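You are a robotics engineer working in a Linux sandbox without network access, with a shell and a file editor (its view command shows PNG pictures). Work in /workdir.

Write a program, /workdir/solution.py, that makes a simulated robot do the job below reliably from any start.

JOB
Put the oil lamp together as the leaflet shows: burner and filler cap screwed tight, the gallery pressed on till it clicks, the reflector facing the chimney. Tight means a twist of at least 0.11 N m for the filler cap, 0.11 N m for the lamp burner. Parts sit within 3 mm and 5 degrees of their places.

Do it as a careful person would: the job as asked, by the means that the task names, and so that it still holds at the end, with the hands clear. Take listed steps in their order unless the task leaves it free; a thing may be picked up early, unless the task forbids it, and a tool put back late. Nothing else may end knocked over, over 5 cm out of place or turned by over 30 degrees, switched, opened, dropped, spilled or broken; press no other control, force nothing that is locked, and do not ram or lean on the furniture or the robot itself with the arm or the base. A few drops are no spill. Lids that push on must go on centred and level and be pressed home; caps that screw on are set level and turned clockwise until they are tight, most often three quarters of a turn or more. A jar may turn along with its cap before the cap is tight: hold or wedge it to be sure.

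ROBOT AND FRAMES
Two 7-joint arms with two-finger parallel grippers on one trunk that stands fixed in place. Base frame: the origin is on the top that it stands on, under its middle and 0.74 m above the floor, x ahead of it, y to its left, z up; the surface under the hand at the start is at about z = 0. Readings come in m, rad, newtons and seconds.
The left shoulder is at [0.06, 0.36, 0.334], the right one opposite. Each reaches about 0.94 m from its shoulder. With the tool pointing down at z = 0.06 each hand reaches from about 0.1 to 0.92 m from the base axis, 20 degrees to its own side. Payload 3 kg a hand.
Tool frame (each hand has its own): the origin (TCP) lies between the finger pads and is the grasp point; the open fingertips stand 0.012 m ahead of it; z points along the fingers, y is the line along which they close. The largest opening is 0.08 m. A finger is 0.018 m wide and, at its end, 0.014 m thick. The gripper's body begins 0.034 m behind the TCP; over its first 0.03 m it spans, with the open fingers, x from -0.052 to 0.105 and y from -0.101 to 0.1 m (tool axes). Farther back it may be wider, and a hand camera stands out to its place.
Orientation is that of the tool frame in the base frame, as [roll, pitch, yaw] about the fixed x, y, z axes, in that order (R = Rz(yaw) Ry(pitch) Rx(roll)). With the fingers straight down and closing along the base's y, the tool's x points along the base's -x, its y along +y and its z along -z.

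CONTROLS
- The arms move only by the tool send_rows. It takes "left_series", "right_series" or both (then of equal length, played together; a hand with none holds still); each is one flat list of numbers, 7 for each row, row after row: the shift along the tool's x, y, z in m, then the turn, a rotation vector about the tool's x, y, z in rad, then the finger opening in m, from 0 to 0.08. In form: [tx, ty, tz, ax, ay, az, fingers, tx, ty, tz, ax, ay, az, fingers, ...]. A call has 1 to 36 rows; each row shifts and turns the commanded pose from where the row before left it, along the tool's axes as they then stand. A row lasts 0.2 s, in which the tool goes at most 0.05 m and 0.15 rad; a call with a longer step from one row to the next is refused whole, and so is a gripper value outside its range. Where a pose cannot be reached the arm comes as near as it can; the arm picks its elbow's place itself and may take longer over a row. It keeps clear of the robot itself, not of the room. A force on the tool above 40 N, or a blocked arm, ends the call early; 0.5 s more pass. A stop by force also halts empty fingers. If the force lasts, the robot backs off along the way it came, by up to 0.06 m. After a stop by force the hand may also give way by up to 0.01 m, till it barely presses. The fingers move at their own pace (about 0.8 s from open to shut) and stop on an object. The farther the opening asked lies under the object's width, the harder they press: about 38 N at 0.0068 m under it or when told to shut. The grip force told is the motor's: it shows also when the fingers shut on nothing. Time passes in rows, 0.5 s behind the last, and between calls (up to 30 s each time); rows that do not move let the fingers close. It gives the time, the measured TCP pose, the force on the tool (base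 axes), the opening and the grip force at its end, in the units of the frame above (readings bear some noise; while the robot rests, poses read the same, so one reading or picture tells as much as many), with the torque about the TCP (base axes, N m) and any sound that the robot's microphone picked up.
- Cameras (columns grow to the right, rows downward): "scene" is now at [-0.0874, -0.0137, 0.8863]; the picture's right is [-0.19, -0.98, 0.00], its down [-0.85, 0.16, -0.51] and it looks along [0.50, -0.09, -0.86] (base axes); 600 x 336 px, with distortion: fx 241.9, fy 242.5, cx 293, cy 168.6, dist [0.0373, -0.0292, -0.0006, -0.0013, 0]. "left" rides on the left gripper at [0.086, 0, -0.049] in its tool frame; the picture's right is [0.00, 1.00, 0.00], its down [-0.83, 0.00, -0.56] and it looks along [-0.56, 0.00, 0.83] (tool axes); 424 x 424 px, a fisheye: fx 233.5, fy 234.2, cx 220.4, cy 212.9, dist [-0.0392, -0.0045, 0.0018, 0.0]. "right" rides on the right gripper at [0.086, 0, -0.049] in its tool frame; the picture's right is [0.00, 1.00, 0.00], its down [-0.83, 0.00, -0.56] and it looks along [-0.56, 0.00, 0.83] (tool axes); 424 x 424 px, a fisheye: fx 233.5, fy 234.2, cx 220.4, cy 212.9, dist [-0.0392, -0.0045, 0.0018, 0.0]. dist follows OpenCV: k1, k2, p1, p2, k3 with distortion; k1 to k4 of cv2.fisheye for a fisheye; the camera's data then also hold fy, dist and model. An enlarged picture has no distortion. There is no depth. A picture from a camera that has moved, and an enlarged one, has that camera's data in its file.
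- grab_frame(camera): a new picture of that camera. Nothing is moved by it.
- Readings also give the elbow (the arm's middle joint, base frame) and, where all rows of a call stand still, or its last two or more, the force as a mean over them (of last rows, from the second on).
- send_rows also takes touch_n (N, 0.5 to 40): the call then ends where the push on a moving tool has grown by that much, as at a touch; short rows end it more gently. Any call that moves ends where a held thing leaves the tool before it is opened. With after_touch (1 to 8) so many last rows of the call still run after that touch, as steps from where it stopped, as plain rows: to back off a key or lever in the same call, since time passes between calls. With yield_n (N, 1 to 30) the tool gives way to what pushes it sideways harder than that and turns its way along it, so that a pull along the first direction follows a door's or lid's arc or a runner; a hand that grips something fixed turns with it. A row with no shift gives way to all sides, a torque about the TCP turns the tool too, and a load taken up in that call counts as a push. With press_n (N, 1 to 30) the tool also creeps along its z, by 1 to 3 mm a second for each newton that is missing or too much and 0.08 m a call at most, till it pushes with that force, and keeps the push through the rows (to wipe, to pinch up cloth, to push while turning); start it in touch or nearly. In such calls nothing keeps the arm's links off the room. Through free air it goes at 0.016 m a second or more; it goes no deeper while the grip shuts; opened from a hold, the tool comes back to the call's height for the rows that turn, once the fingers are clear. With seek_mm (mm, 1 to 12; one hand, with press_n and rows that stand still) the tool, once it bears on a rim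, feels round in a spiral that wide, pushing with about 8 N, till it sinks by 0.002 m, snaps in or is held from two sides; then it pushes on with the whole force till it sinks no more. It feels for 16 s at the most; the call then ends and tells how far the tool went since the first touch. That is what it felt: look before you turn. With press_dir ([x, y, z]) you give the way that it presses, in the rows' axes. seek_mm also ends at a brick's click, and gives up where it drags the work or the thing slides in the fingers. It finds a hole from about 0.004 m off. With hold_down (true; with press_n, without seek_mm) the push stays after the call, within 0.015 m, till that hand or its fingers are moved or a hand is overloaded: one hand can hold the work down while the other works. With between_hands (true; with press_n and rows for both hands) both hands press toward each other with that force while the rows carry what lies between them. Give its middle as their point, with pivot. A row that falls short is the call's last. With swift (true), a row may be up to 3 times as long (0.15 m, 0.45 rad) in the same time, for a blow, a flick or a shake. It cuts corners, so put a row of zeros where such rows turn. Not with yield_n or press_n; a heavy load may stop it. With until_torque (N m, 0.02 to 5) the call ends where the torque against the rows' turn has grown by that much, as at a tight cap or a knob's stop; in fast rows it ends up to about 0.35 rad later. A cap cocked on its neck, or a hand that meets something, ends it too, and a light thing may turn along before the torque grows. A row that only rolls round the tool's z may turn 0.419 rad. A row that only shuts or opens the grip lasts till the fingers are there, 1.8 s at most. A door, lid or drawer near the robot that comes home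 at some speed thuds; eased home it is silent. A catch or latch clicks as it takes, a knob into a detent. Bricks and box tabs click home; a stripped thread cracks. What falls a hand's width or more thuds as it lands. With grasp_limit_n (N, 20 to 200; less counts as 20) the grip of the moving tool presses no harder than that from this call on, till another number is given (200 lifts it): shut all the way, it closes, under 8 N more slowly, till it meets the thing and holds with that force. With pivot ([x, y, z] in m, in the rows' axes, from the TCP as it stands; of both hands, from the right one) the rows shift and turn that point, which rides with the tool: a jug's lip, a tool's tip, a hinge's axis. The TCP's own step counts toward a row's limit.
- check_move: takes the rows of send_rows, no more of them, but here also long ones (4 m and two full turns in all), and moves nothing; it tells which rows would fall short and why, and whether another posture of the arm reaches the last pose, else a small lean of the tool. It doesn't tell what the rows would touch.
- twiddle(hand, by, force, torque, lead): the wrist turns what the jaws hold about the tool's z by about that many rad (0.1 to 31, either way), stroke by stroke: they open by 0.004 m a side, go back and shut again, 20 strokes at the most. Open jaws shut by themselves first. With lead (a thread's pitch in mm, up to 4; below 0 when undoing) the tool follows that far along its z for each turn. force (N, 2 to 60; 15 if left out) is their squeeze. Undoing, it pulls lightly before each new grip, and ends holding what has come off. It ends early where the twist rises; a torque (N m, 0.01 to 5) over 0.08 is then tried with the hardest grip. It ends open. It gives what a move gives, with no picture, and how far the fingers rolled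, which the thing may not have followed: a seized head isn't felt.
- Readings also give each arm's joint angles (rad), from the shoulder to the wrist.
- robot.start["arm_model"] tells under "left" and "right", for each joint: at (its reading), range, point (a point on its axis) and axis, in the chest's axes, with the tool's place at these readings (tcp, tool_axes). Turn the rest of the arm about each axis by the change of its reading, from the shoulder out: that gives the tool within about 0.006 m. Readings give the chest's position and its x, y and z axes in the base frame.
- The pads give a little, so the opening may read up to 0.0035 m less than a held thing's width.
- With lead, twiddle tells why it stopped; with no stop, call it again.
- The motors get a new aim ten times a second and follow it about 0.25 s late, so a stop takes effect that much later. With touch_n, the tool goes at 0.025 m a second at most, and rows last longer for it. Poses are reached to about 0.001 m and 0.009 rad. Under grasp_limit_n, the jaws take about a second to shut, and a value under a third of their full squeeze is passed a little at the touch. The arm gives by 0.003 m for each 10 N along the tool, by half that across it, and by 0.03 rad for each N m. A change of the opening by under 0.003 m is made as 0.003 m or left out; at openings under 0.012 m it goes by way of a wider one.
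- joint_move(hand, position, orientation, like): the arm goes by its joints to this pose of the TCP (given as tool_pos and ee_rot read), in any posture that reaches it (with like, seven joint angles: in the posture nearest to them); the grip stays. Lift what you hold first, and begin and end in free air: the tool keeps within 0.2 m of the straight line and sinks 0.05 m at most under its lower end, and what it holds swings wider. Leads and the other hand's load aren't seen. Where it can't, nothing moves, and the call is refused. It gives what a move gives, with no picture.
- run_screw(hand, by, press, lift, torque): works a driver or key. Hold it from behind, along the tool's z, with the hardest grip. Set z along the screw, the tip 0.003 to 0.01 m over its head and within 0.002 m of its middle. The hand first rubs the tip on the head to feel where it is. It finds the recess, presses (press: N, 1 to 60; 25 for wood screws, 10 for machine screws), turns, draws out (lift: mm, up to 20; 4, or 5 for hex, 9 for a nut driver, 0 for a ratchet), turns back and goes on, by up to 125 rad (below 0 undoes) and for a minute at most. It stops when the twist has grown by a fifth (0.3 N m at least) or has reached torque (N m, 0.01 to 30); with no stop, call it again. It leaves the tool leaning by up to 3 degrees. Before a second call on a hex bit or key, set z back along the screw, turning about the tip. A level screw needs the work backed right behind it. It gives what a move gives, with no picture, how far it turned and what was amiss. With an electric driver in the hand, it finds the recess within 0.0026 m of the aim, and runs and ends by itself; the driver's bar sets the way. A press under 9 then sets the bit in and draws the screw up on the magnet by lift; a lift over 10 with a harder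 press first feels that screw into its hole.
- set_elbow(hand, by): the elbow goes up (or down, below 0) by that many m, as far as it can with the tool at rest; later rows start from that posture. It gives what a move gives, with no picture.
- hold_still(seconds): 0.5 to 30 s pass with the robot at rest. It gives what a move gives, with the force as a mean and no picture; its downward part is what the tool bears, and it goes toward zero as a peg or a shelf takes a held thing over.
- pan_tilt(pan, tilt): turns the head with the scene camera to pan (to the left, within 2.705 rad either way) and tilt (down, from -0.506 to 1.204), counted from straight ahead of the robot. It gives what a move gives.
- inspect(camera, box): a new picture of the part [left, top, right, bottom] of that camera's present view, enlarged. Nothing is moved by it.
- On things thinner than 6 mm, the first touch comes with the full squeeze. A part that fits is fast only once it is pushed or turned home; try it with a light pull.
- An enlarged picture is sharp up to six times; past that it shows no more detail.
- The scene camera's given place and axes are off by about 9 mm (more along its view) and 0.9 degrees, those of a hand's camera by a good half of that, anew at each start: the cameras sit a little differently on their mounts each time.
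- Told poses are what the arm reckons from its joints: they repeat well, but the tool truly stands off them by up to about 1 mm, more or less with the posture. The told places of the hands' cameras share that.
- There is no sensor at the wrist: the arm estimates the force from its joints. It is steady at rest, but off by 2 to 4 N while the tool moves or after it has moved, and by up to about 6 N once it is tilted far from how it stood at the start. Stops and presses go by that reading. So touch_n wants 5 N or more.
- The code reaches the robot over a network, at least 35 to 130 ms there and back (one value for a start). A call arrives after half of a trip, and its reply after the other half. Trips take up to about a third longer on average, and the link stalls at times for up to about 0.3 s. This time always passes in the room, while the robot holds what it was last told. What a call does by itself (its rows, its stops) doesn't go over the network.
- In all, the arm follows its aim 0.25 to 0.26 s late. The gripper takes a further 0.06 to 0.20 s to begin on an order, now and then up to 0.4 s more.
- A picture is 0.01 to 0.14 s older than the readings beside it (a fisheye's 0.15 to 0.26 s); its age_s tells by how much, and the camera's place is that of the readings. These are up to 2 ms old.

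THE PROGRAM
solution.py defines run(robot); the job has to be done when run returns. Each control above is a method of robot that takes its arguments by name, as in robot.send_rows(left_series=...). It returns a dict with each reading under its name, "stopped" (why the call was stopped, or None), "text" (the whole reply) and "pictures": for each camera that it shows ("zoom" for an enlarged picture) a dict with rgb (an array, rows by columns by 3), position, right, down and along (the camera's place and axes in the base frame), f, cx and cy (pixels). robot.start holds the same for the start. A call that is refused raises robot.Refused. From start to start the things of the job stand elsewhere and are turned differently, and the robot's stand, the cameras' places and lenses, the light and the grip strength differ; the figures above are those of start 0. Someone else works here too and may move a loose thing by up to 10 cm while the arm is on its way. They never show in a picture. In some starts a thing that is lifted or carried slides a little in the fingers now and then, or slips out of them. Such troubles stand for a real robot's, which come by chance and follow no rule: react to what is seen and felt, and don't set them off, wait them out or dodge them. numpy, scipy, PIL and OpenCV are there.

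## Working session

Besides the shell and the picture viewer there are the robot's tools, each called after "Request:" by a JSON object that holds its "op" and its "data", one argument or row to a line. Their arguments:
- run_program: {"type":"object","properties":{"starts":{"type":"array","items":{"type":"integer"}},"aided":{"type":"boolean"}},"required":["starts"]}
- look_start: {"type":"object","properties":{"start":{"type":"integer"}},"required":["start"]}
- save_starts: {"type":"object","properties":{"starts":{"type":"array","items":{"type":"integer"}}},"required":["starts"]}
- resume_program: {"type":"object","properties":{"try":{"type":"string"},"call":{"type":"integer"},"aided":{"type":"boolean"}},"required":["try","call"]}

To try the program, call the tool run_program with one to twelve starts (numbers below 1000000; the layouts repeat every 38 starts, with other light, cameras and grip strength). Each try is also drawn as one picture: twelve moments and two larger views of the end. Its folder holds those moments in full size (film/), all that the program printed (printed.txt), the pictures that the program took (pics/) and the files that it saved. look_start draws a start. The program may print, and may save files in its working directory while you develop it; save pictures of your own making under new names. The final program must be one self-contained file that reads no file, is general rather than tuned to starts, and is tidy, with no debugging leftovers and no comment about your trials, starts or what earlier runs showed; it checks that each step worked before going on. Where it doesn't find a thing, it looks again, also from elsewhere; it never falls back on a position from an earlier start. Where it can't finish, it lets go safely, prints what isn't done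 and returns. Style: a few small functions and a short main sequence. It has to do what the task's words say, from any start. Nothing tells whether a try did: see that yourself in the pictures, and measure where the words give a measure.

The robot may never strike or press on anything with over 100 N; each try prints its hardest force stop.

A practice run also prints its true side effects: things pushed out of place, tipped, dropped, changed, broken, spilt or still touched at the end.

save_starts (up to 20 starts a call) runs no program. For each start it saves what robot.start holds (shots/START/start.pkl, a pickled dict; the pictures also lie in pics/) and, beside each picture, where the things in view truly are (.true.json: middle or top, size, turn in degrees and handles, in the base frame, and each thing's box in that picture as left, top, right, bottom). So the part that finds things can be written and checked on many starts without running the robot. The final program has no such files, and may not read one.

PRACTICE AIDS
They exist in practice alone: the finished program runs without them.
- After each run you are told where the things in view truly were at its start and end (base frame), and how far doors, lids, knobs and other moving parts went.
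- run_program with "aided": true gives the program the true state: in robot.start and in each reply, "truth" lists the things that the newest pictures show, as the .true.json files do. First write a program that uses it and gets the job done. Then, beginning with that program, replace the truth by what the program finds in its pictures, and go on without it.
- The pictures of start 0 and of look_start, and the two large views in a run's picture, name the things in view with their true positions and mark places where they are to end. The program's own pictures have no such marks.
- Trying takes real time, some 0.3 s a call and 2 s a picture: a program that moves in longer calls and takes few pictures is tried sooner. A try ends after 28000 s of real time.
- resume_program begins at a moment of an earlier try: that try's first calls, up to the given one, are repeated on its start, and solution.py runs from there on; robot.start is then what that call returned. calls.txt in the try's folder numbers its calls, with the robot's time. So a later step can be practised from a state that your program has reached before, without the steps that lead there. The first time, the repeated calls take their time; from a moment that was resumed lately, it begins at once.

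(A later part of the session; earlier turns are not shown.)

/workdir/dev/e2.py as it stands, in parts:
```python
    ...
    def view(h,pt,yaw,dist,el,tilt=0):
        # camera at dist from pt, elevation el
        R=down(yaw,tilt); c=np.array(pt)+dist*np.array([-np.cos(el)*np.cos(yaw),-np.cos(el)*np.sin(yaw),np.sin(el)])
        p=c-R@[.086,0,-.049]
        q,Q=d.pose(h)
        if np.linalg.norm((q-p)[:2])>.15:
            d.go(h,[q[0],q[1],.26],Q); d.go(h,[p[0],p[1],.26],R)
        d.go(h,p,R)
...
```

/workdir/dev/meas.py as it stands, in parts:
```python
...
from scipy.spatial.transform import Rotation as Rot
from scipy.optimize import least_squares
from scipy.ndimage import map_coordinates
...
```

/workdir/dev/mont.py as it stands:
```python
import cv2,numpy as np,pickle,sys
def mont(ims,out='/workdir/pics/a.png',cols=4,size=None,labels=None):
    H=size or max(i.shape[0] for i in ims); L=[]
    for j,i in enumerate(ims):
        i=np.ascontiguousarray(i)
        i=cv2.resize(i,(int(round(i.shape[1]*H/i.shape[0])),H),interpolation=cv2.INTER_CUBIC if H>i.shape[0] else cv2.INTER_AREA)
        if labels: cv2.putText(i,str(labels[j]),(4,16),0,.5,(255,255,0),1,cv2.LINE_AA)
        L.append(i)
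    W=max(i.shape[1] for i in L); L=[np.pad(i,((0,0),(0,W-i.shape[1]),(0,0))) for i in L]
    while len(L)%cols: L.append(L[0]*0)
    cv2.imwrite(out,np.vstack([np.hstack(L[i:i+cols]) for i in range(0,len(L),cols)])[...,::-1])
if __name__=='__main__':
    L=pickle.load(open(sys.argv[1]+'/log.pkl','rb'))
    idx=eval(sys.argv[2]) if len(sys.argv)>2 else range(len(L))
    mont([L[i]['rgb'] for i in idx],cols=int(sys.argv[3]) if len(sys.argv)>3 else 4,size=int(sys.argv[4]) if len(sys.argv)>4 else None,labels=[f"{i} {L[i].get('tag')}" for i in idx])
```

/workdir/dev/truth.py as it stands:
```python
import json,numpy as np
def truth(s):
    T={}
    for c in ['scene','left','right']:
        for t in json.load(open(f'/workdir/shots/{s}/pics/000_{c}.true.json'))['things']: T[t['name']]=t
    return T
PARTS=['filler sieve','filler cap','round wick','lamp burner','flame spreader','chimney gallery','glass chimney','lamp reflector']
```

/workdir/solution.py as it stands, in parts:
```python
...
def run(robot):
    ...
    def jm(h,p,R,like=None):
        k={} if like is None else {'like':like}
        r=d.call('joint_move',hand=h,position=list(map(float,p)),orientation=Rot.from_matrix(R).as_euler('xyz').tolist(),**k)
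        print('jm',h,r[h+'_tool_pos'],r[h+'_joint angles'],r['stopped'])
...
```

View /workdir/pics/a.png

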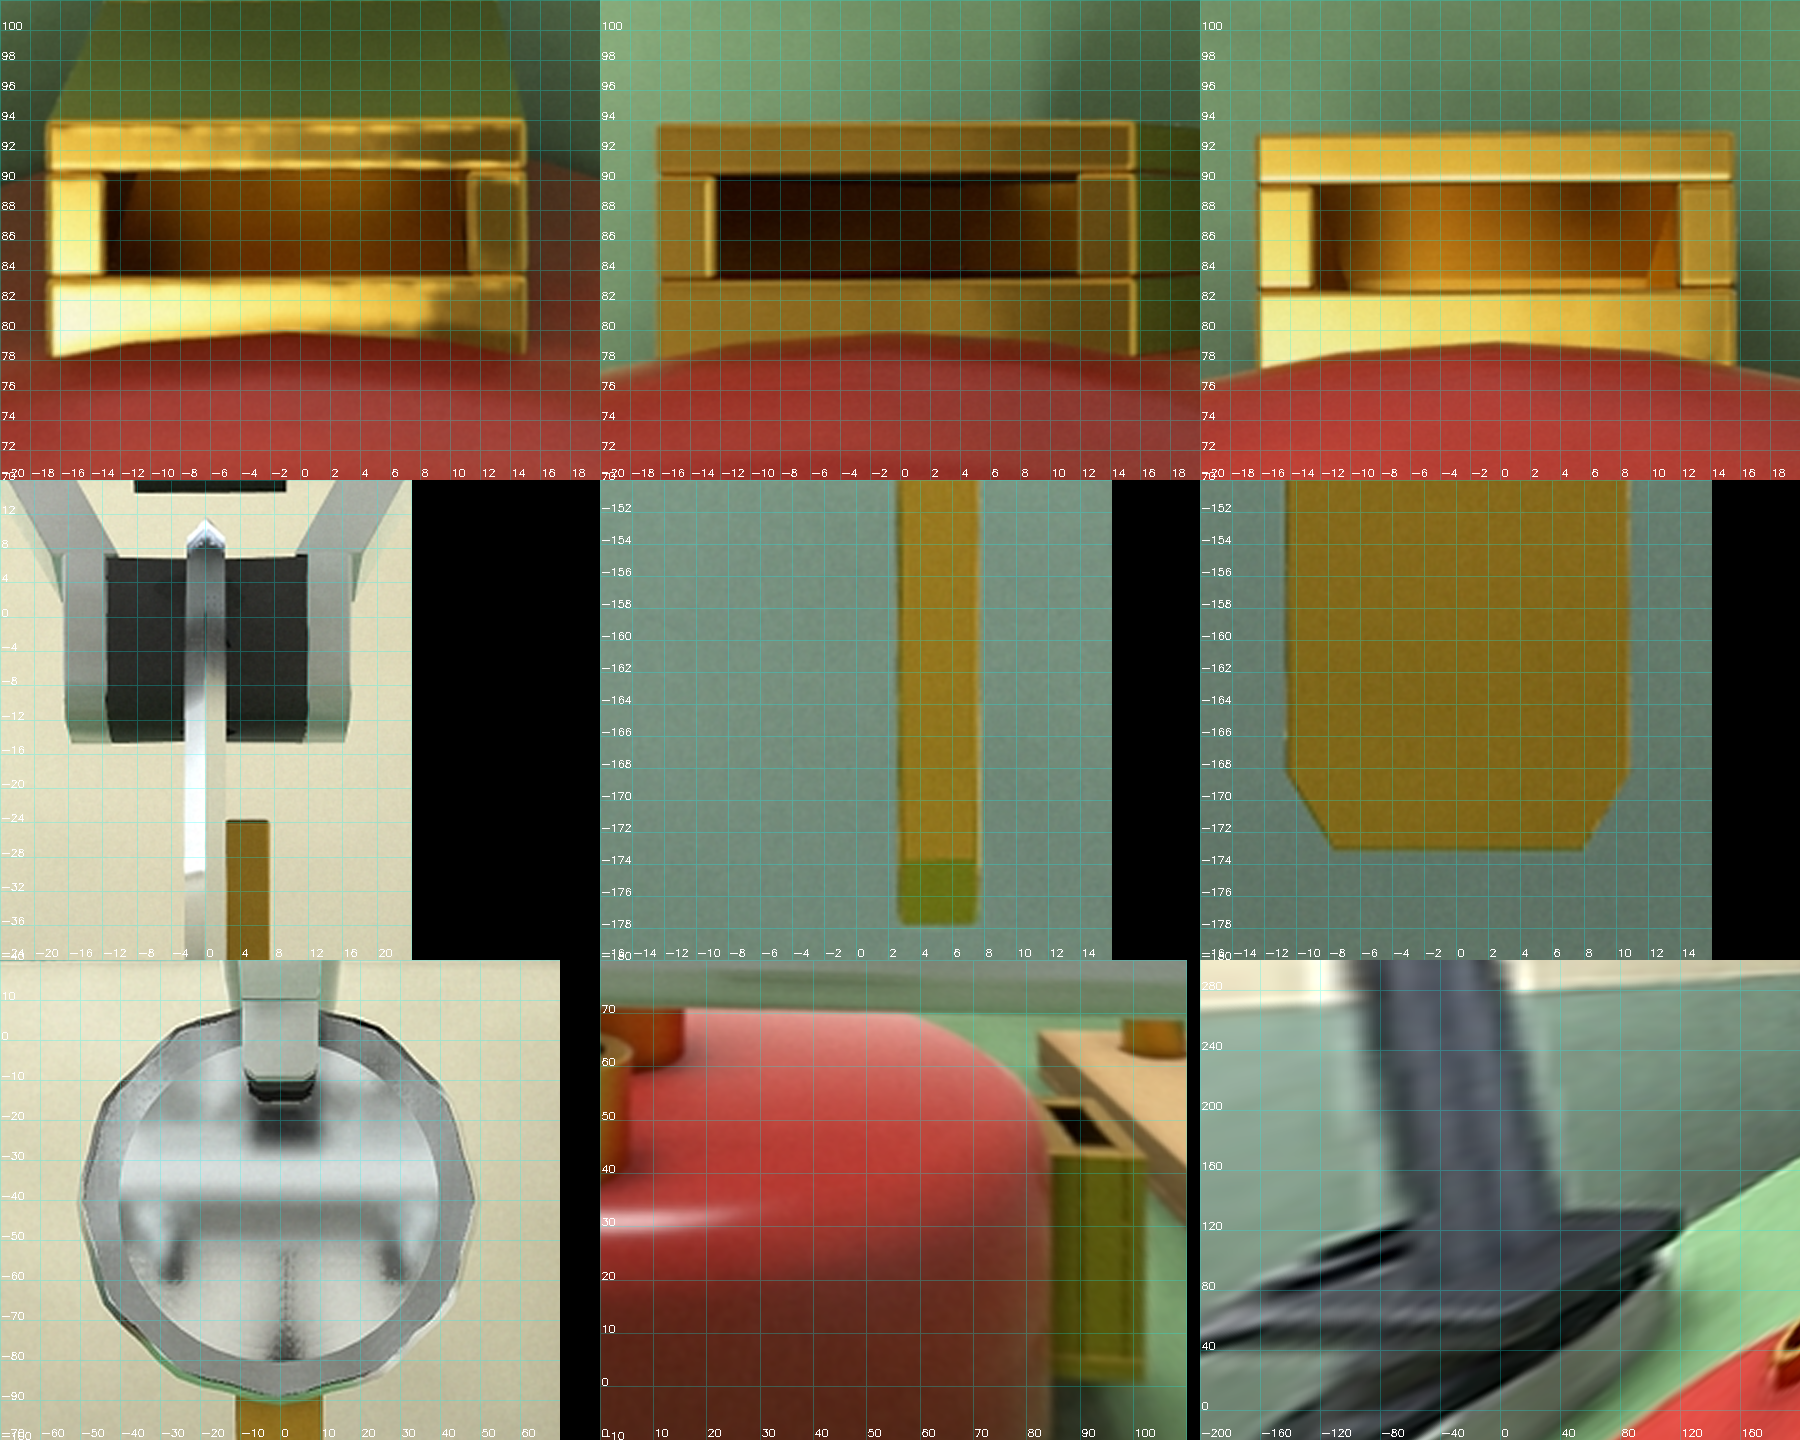

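```bash
cd /workdir
mkdir -p src; cat > src/a_head.py <<'EOF'
"""Put the oil lamp together as its leaflet shows.

Lengths are in millimetres and angles in radians; a pose is a 4 x 4 matrix in the base frame.
Things are found by colour and then measured by fitting the edges of their shapes to pictures.
"""
from dataclasses import dataclass
from functools import cached_property
from itertools import product

import cv2
import numpy as np
from numpy.linalg import inv, norm
from scipy.optimize import least_squares
from scipy.spatial import cKDTree
from scipy.spatial.transform import Rotation


class Trouble(Exception):
    """A step did not go as meant."""


# ---------------------------------------------------------------- poses

def pose(shift=(0, 0, 0), turn=(0, 0, 0)):
    """Pose, or stack of poses, from a shift and a rotation vector."""
    shift, turn = np.broadcast_arrays(np.asarray(shift, float), np.asarray(turn, float))
    result = np.tile(np.eye(4), shift.shape[:-1] + (1, 1))
    matrices = Rotation.from_rotvec(turn.reshape(-1, 3).copy()).as_matrix()
    result[..., :3, :3] = matrices.reshape(shift.shape + (3,))
    result[..., :3, 3] = shift
    return result


def spin(axis, angle):
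    """Turn about the x, y or z axis."""
    return pose(turn=np.multiply.outer(angle, np.eye(3)["xyz".index(axis)]))


def raised(frame, height):
    return pose((0, 0, height)) @ frame


def moved(frame, points):
    return points @ frame[..., :3, :3].swapaxes(-1, -2) + frame[..., None, :3, 3]


def nudged(start, pivot, change):
    """`start` after a shift and turn (six numbers) given in the frame `pivot`."""
    return pivot @ pose(change[..., :3], change[..., 3:]) @ inv(pivot) @ start


def rotation_vector(frame):
    return Rotation.from_matrix(frame[:3, :3]).as_rotvec()


def angle_between(a, b):
    return np.arctan2(norm(np.cross(a, b)), a @ b)


def along_polyline(corners, step):
    """Evenly spread points on a polyline, and its direction at each."""
    points, directions = [], []
    for a, b in zip(corners[:-1], corners[1:]):
        count = int(np.ceil(norm(b - a) / step))
        points.append(a + np.outer((np.arange(count) + 0.5) / count, b - a))
        directions.append(np.tile((b - a) / norm(b - a), (count, 1)))
    return np.vstack(points), np.vstack(directions)


EOF
cat > src/b_shapes.py <<'EOF'
# ---------------------------------------------------------------- shapes

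class Solid:
    """A flat outline (counter-clockwise) that is swept into a body and stands at `place`."""

    def __init__(self, outline, colour, place=np.eye(4)):
        self.outline = np.array([*outline, outline[0]], float)
        self.colour, self.place = colour, place
        self.corner = self.outline.min(0) - 1
        self.cell = np.ptp(self.outline, axis=0).max() / 800
        cells = ((self.outline - self.corner) / self.cell).round().astype(np.int32)
        mask = cv2.fillPoly(np.zeros(cells.max(0)[::-1] + 3, np.uint8), [cells], 1)
        self.mask = cv2.erode(mask, np.ones((3, 3), np.uint8)) > 0

    def in_outline(self, u, v):
        rows = np.clip((v - self.corner[1]) / self.cell + 0.5, 0, self.mask.shape[0] - 1)
        columns = np.clip((u - self.corner[0]) / self.cell + 0.5, 0, self.mask.shape[1] - 1)
        return self.mask[rows.astype(int), columns.astype(int)]


class Turned(Solid):
    """An outline (r, z) turned about z. `rims` are the circles (r, z) that show as edges."""

    def __init__(self, outline, colour, rims=(), place=np.eye(4)):
        super().__init__(outline, colour, place)
        self.rims = rims

    def contains(self, points):
        return self.in_outline(np.hypot(points[..., 0], points[..., 1]) + self.cell * 2, points[..., 2])

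    @staticmethod
    def circle(radius, height, step):
        angle = np.linspace(0, 2 * np.pi, int(2 * np.pi * radius / step) + 6, endpoint=False)
        cos, sin = np.cos(angle), np.sin(angle)
        return np.c_[radius * cos, radius * sin, height + 0 * cos], np.c_[-sin, cos, 0 * cos]

    def surface(self, step):
        rings = np.vstack([self.outline, along_polyline(self.outline, step)[0]])
        return np.vstack([self.circle(r, z, step)[0] for r, z in rings])

    def edges(self, eye, step):
        """Points and directions of the rims and of the outline as seen from `eye`."""
        found = [self.circle(r, z, step) for r, z in self.rims]
        (r, z), (dr, dz) = (a.T for a in along_polyline(self.outline, step))
        cosine = (r + dr / np.maximum(dz, 1e-6) * (eye[2] - z)) / np.hypot(*eye[:2])
        grazed = (abs(cosine) < 1) & (dz > 0.1)
        r, z, dr, dz, cosine = (a[grazed] for a in (r, z, dr, dz, cosine))
        for side in (-1, 1):
            angle = np.arctan2(eye[1], eye[0]) + side * np.arccos(cosine)
            cos, sin = np.cos(angle), np.sin(angle)
            found.append((np.c_[r * cos, r * sin, z], np.c_[dr * cos, dr * sin, dz]))
        return found


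class Prism(Solid):
    """An outline (x, z) drawn out along y from `front` to `back`."""

    def __init__(self, outline, front, back, colour, place=np.eye(4)):
        super().__init__(outline, colour, place)
        self.front, self.back = front, back

    def contains(self, points):
        x, y, z = np.moveaxis(points, -1, 0)
        return self.in_outline(x, z) & (y > self.front + 0.1) & (y < self.back - 0.1)

    def surface(self, step):
        ring = np.vstack([self.outline, along_polyline(self.outline, step)[0]])
        layers = np.linspace(self.front, self.back, int((self.back - self.front) / step) + 2)
        return np.vstack([np.insert(ring, 1, y, axis=1) for y in layers])

    def edges(self, eye, step):
        ends = [np.insert(self.outline, 1, y, axis=1) for y in (self.front, self.back)]
        lines = ends + [np.array(pair) for pair in zip(ends[0][1:], ends[1][1:])]
        return [along_polyline(line, step) for line in lines]


def box(x, y, z, colour, place=np.eye(4)):
    return Prism([(x[0], z[0]), (x[1], z[0]), (x[1], z[1]), (x[0], z[1])], *y, colour, place)


class Shape:
    """A thing made of solids."""

    def __init__(self, *solids):
        self.solids = solids

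    @cached_property
    def surface(self):
        return np.vstack([moved(s.place, s.surface(7)) for s in self.solids])

    @cached_property
    def middle(self):
        return (self.surface.min(0) + self.surface.max(0)) / 2

    @cached_property
    def radius(self):
        return norm(self.surface - self.middle, axis=1).max()

    def hides(self, points):
        """Which of the points lie inside opaque material."""
        inside = np.zeros(points.shape[:-1], bool)
        near = norm(points - self.middle, axis=-1) < self.radius + 1
        for solid in self.solids:
            if solid.colour != "glass":
                inside[near] |= solid.contains(moved(inv(solid.place), points[near]))
        return inside

    def edges(self, eye, step):
        found = [(moved(s.place, points), directions @ s.place[:3, :3].T) for s in self.solids
                 for points, directions in s.edges(moved(inv(s.place), eye)[0], step)]
        return [np.vstack(column) for column in zip(*found)]


NECK = pose((58, 0, 0))
SLOT = pose((0, 86.6, 0))
FONT = Shape(
    Turned([(0, 0), (79.8, 0), (79.8, 52), (75, 56), (0, 62)], "red", [(79.8, 52)]),
    Turned([(10.3, 60), (16.5, 60), (16.5, 77.6), (10.3, 77.6)], "brass", [(16.45, 77.6), (10.3, 77.6)]),
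    Turned([(4.05, 60), (5.8, 60), (5.8, 112), (4.05, 112)], "brass", [(5.7, 112), (4.05, 112)]),
    Turned([(7.85, 57), (11.5, 57), (11.5, 77.6), (7.85, 77.6)], "brass", [(11.45, 77.6), (7.85, 77.6)], NECK),
    Prism([(-16, -7.5), (16, -7.5), (16, 6.9), (12.1, 6.9), (12.1, -3.5), (-12.1, -3.5), (-12.1, 6.9), (-16, 6.9)],
          -52, -6, "brass", SLOT @ spin("x", -np.pi / 2)),
    box((-16, 16), (3.5, 6.9), (6, 52), "brass", SLOT),
    Turned([(0, 80), (1.6, 80), (1.6, 104), (7, 104), (7, 108), (0, 108)], "brass", [(7, 104), (7, 108)],
           spin("z", 3.49) @ pose((0, 0, 44)) @ spin("y", np.pi / 2)))
SIEVE = Shape(Turned(
    [(0, 0), (5.3, 0), (7.3, 3), (7.3, 13), (11, 13), (11, 22), (7.1, 22), (7.1, 13.5), (0, 13.5)],
    "steel", [(5.3, 0), (11, 13), (10.9, 22), (7.1, 22)]))
CAP = Shape(Turned(
    [(12.2, 0), (16, 0), (16, 24), (12, 25.7), (0, 26), (0, 22), (12.2, 22)],
    "brass", [(12.2, 0), (16, 0), (16, 22), (16, 24)]))
WICK = Shape(
    Turned([(6.3, 0), (8.4, 0), (9.5, 1.5), (9.5, 67), (6.3, 67)], "brass", [(6.3, 0), (8.4, 0)]),
    Turned([(6.3, 67), (9.6, 67), (9.6, 82), (6.3, 82)], "steel", [(9.6, 67), (9.4, 82), (6.3, 82)]))
BURNER = Shape(Turned(
    [(17, 0), (23, 0), (23, 26), (16, 26), (16, 44), (10.2, 44), (10.2, 16), (17, 16)],
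    "brass", [(17, 0), (23, 0), (23, 16), (22.9, 26), (16, 26), (15.9, 44), (10.2, 44)]))
SPREADER = Shape(Turned(
    [(0, 0), (2.1, 0), (3.55, 2), (3.55, 14), (9, 14), (9, 27), (6.5, 28), (0, 28)],
    "brass", [(2.1, 0), (9, 14), (9, 27)]))
GALLERY = Shape(Turned(
    [(16.3, 0), (29.2, 0), (29.2, 14.5), (27, 14.5), (25, 10), (25, 5), (16.3, 5)],
    "steel", [(16.3, 0), (29.2, 0), (29.2, 5), (29.1, 14.5), (16.3, 5)]))
CHIMNEY = Shape(Turned(
    [(22.5, 0), (24.5, 0), (24.3, 24), (34.2, 55), (34.2, 70), (21, 118), (21, 150), (19, 150), (19, 118),
     (32.2, 70), (32.2, 55), (22.5, 24)], "glass", [(24.5, 0), (21, 150), (19, 150)]))
DISC = pose((0, -4.6, 135))
REFLECTOR = Shape(
    Prism([(-8, 0), (8, 0), (11, 4.5), (11, 152), (-11, 152), (-11, 4.5)], -2.5, 2.5, "brass"),
    Prism([(50 * np.cos(a), 50 * np.sin(a)) for a in np.arange(16) * np.pi / 8], -2.1, 2.1, "mirror", DISC))
BLOCK = Shape(box((-45, 45), (-35, 35), (0, 36), "wood"))
RACK = Shape(box((-95, 95), (-30, 30), (0, 16), "wood"))
LEAFLET = Shape(Prism([(-96, 0), (96, 0), (0, 265)], -210, 210, "paper"))


EOF
cat > src/c_fit.py <<'EOF'
# ---------------------------------------------------------------- fitting shapes to pictures

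def camera_pose(picture):
    axes = np.c_[picture["right"], picture["down"], picture["along"]]
    return pose(1000 * np.array(picture["position"]), Rotation.from_matrix(axes).as_rotvec())


class View:
    """A picture without distortion. `screens` are the (shape, pose) pairs that may hide things in it."""

    def __init__(self, picture, correction=np.eye(4), screens=()):
        self.rgb, self.screens = picture["rgb"], list(screens)
        self.focal, self.centre = picture["f"], np.array([picture["cx"], picture["cy"]])
        self.size = np.array(self.rgb.shape[1::-1])
        self.told = camera_pose(picture)
        self.pose = self.told @ correction

    @property
    def eye(self):
        return self.pose[:3, 3]

    def project(self, points):
        local = (points - self.eye) @ self.pose[:3, :3]
        return self.centre + self.focal * local[..., :2] / np.maximum(local[..., 2:], 1)

    def covers(self, pixels):
        return ((pixels > 3) & (pixels < self.size - 4)).all(-1)

    def on_level(self, pixel, height):
        """The point at that height that shows at this pixel."""
        ray = self.pose[:3, :3] @ np.r_[(pixel - self.centre) / self.focal, 1]
        return self.eye + ray * (height - self.eye[2]) / ray[2]

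    def pixel_size(self, points):
        return np.median((points - self.eye) @ self.pose[:3, 2]) / self.focal

    def sees(self, points, shape, place):
        """Which of these points of a placed shape are in the picture and not hidden."""
        rays = self.eye - points
        length = norm(rays, axis=1, keepdims=True)
        steps = 0.5 + np.linspace(0, 1, 90) ** 2 * np.minimum(length - 25, 200)
        samples = points[:, None] + steps[..., None] * (rays / length)[:, None]
        seen = self.covers(self.project(points))
        for screen, where in [(shape, place)] + [s for s in self.screens if s[0] is not shape]:
            seen[seen] = ~screen.hides(moved(inv(where), samples[seen])).any(1)
        return seen

    def edges(self, shape, place, spacing=4):
        """The visible edge points of a placed shape (in its own frame) and their normals in the picture."""
        step = spacing * self.pixel_size(moved(place, shape.middle))
        points, directions = shape.edges(moved(inv(place), self.eye)[0], step)
        seen = self.sees(moved(place, points), shape, place)
        points, directions = points[seen], directions[seen]
        tangents = self.project(moved(place, points + 0.1 * directions)) - self.project(moved(place, points))
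        return points, tangents[:, ::-1] * (1, -1) / (norm(tangents, axis=1, keepdims=True) + 1e-9)

    @cached_property
    def strengths(self):
        """Edge strength for each of 12 directions of the normal."""
        smooth = cv2.GaussianBlur(np.sqrt(self.rgb.astype(np.float32) + 4), (0, 0), 1.0)
        gx, gy = (cv2.Sobel(smooth, cv2.CV_32F, *order) / 8 for order in ((1, 0), (0, 1)))
        xx, xy, yy = (gx * gx).sum(2), (gx * gy).sum(2), (gy * gy).sum(2)
        across = np.sqrt(np.abs([xx * c * c + 2 * xy * c * s + yy * s * s for c, s in
                                 ((np.cos(a), np.sin(a)) for a in np.arange(12) * np.pi / 12)], dtype=np.float32))
        return np.maximum(across - np.roll(across, 6, axis=0), 0)

    @cached_property
    def support(self):
        """From 0 to 1: how well an edge is borne out at or next to each pixel."""
        return np.array([cv2.GaussianBlur(s * s / (s * s + 0.12 ** 2), (0, 0), 1.0) for s in self.strengths])

    @staticmethod
    def direction_index(normals):
        return np.round(np.arctan2(normals[:, 1], normals[:, 0]) * 12 / np.pi).astype(int) % 12

    def score(self, points, normals, places):
        """Mean support of the edges, for each of a stack of poses."""
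        pixels = self.project(moved(places, points))
        u, v = np.moveaxis(np.clip(pixels + 0.5, 0, self.size - 1).astype(int), -1, 0)
        return (self.support[self.direction_index(normals), v, u] * self.covers(pixels)).sum(-1) / max(len(points), 20)

    def match(self, shape, place, reach):
        """Pair the shape's edge points with the picture's nearest strong edges."""
        points, normals = self.edges(shape, place)
        unit = max(0.6, 0.15 / self.pixel_size(moved(place, shape.middle)))
        offsets = np.linspace(-reach, reach, 61) * unit
        probes = self.project(moved(place, points))[:, None] + offsets[:, None] * normals[:, None]
        layers = np.broadcast_to(self.direction_index(normals)[:, None], probes.shape[:2])
        profile = map_coordinates(self.strengths, [layers, probes[..., 1], probes[..., 0]], order=1)
        profile = gaussian_filter1d(profile, 15 / (reach * unit), axis=1, mode="nearest")
        peaks = (profile[:, 1:-1] > profile[:, :-2]) & (profile[:, 1:-1] >= profile[:, 2:])
        merit = peaks * profile[:, 1:-1] * np.exp(-(offsets[1:-1] / (reach * unit)) ** 2)
        best, strength = merit.argmax(1) + 1, merit.max(1, initial=0)
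        weights = strength ** 2 / (strength ** 2 + 0.1 ** 2) / unit
        return points, probes[np.arange(len(points)), best], normals * weights[:, None]

    def misfit(self, matches, place):
        points, pixels, normals = matches
        return ((self.project(moved(place, points)) - pixels) * normals).sum(1)


def robust_solve(misfits, spread, start):
    """Least squares that discounts stray edges; `spread` is each unknown's expected size."""
    def residuals(x):
        r = misfits(x * spread)
        return np.r_[np.sign(r) * np.sqrt(np.log1p(r * r)) * 0.3, x]
    return least_squares(residuals, start / spread, diff_step=None, max_nfev=12).x * spread


def search(view, shape, guess, span, pivot=None, tries=20000):
    """The best-supported pose on a grid that reaches `span` (shift, turn) around the guess."""
    pivot = guess if pivot is None else pivot
    points, normals = view.edges(shape, guess, 8)
    if len(points) < 10:
        return guess
    placed = moved(guess, points)
    motion = [norm(view.project(moved(nudged(guess, pivot, 1e-3 * unit), points)) - view.project(placed), axis=1).mean()
              for unit in np.eye(6)]
    reach = np.multiply(span, motion) * 1000
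    step = max(2.0, (np.prod(2 * reach[reach > 0]) / tries) ** (1 / (reach > 0).sum()))
    axes = [np.linspace(-s, s, 2 * int(np.ceil(r / step)) + 1) for s, r in zip(span, reach)]
    places = nudged(guess, pivot, np.array(list(product(*axes))))
    scores = np.concatenate([view.score(points, normals, part) for part in np.array_split(places, 10)])
    return places[scores.argmax()]


def refine(views, shape, guess, spread, pivot=None, start=None):
    """The pose near the guess whose edges lie best on the pictures' edges."""
    pivot = guess if pivot is None else pivot
    offset = np.eye(4) if start is None else inv(pivot) @ start @ inv(guess) @ pivot
    change, spread = np.r_[offset[:3, 3], rotation_vector(offset)], np.maximum(spread, 1e-6)
    for reach in (6, 4, 3, 2.5):
        matches = [view.match(shape, nudged(guess, pivot, change), reach) for view in views]

        def misfits(x):
            place = nudged(guess, pivot, x)
            return np.concatenate([view.misfit(m, place) for view, m in zip(views, matches)])
        change = robust_solve(misfits, spread, change)
    return nudged(guess, pivot, change)


def agreement(view, shape, place):
    return float(view.score(*view.edges(shape, place), place))


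EOF
sed -i 's/^from scipy.optimize/from scipy.ndimage import gaussian_filter1d, map_coordinates\nfrom scipy.optimize/' src/a_head.py
cat > dev/build.py <<'EOF'
import glob,sys
src=''.join(open(f).read() for f in sorted(glob.glob('/workdir/src/*.py')))
open('/workdir/dev/lamp.py','w').write(src.rstrip()+'\n')
EOF
cat > dev/viz.py <<'EOF'
import numpy as np,cv2,pickle
import lamp as L
from mont import mont
np.set_printoptions(precision=2,suppress=True,linewidth=170)
def overlay(view,items,scale=1.5,cols=((0,255,255),(255,0,255),(255,255,0),(255,255,255))):
    im=cv2.resize(view.rgb,None,fx=scale,fy=scale,interpolation=cv2.INTER_CUBIC)
    for k,(shape,T) in enumerate(items):
        P,_=view.edges(shape,T,5)
        for u in view.project(L.moved(T,P)): cv2.circle(im,tuple(np.round(((u+.5)*scale-.5)*16).astype(int).tolist()),10,cols[k%4],-1,cv2.LINE_AA,4)
    return im
def six(T): return np.r_[T[:3,3],L.rotation_vector(T)*1e3]
def calT(d): return L.pose(d[:3],d[3:]*1e-3)
EOF
cd dev; python3 build.py; cat > t1.py <<'EOF'
from viz import *
from truth import truth
import time
Z=pickle.load(open('/workdir/runs/007_start30/log.pkl','rb')); cal=pickle.load(open('cal30.pkl','rb')); T=truth(30)
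V=lambda i:L.View(Z[i],calT(cal[Z[i]['cam']]))
ims=[]
for n,sh,idx in (('chimney gallery',L.GALLERY,(8,10)),('glass chimney',L.CHIMNEY,(11,12)),('lamp reflector',L.REFLECTOR,(15,17,19)),('filler sieve',L.SIEVE,(33,)),('flame spreader',L.SPREADER,(36,)),('round wick',L.WICK,(39,40)),('lamp burner',L.BURNER,(42,44)),('filler cap',L.CAP,(45,47)),('oil lamp font',L.FONT,(2,))):
    g=L.pose([*np.array(T[n]['centre'][:2])*1e3,T[n]['foot_top_z'][0]*1e3],[0,0,np.radians(T[n]['yaw'])])
    if sh is L.FONT: g=g@L.pose([10.6,-7.3,0])
    tl=.02 if sh in(L.WICK,L.REFLECTOR) else 0
    for i in idx:
        t=time.time(); v=V(i); s=L.search(v,sh,g,(8,8,0,0,0,0)); r=L.refine([v],sh,g,(8,8,.01,tl,tl,.02*(sh in(L.FONT,L.REFLECTOR))),start=s); r2=L.refine([v],sh,r,(8,8,5,tl,tl,.02*(sh in(L.FONT,L.REFLECTOR))))
        print(n,i,six(L.inv(g)@s)[:2],six(L.inv(g)@r),six(L.inv(g)@r2)[:3],round(L.agreement(v,sh,r),2),round(time.time()-t,1))
        ims.append(overlay(v,[(sh,r)],1.1))
mont(ims,cols=4)
EOF
python3 t1.py
```

```text
chimney gallery 8 [ 0.   -1.26] [-0.06 -1.09 -0.    0.   -0.    0.  ] [-0.05 -1.08 -0.04] 0.64 0.3
chimney gallery 10 [-1.6  -0.94] [-1.21 -0.84 -0.   -0.    0.    0.  ] [-0.24 -0.96 -0.77] 0.59 0.2
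glass chimney 11 [0. 0.] [ 0.  0. -0. -0.  0. -0.] [0.08 0.58 0.36] 0.55 0.1
glass chimney 12 [0. 0.] [ 0. -0.  0.  0.  0. -0.] [0.27 0.43 0.53] 0.59 0.1
lamp reflector 15 [0.   1.33] [ 0.16  1.58  0.   -0.2  -2.51 -1.74] [0.04 0.45 1.62] 0.5 0.2
lamp reflector 17 [2.67 0.  ] [ 1.21  1.85 -0.   13.48  5.31 19.35] [-1.64  1.85 -1.97] 0.88 0.2
lamp reflector 19 [-1.33 -1.33] [-2.7  -1.61 -0.    1.25 11.55 19.62] [-4.4  -3.28 -1.55] 0.69 0.2
filler sieve 33 [0.89 0.  ] [ 0.73  0.03 -0.   -0.    0.    0.  ] [ 0.2  -0.47 -4.79] 0.62 0.2
flame spreader 36 [0.   0.33] [-0.07  0.4  -0.    0.    0.   -0.  ] [ 0.22  0.26 -0.56] 0.91 0.1
round wick 39 [-0.5  -1.85] [-0.72 -1.81  0.    2.11  2.58  0.  ] [-1.15 -2.79  1.59] 0.85 0.1
round wick 40 [ 0.5 -2.4] [ 0.32 -2.52 -0.   -2.87  4.35  0.  ] [ 0.34 -2.12 -0.42] 0.82 0.1
lamp burner 42 [-0.38 -0.38] [-0.6  -0.36 -0.    0.   -0.   -0.  ] [-0.39 -0.14 -1.26] 0.76 0.2
lamp burner 44 [ 0.42 -2.18] [ 0.58 -2.33 -0.    0.   -0.   -0.  ] [-0.27  0.03 -1.46] 0.71 0.2
filler cap 45 [0.27 0.77] [-0.05  0.79  0.   -0.   -0.   -0.  ] [-0.48  0.94 -2.69] 0.59 0.2
filler cap 47 [0.55 0.5 ] [ 0.44  0.73 -0.   -0.    0.   -0.  ] [ 0.95  3.92 -1.82] 0.7 0.2
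oil lamp font 2 [0. 0.] [-0.17 -0.03  0.    0.    0.   -2.71] [-0.2  -0.04  1.18] 0.81 0.3
```

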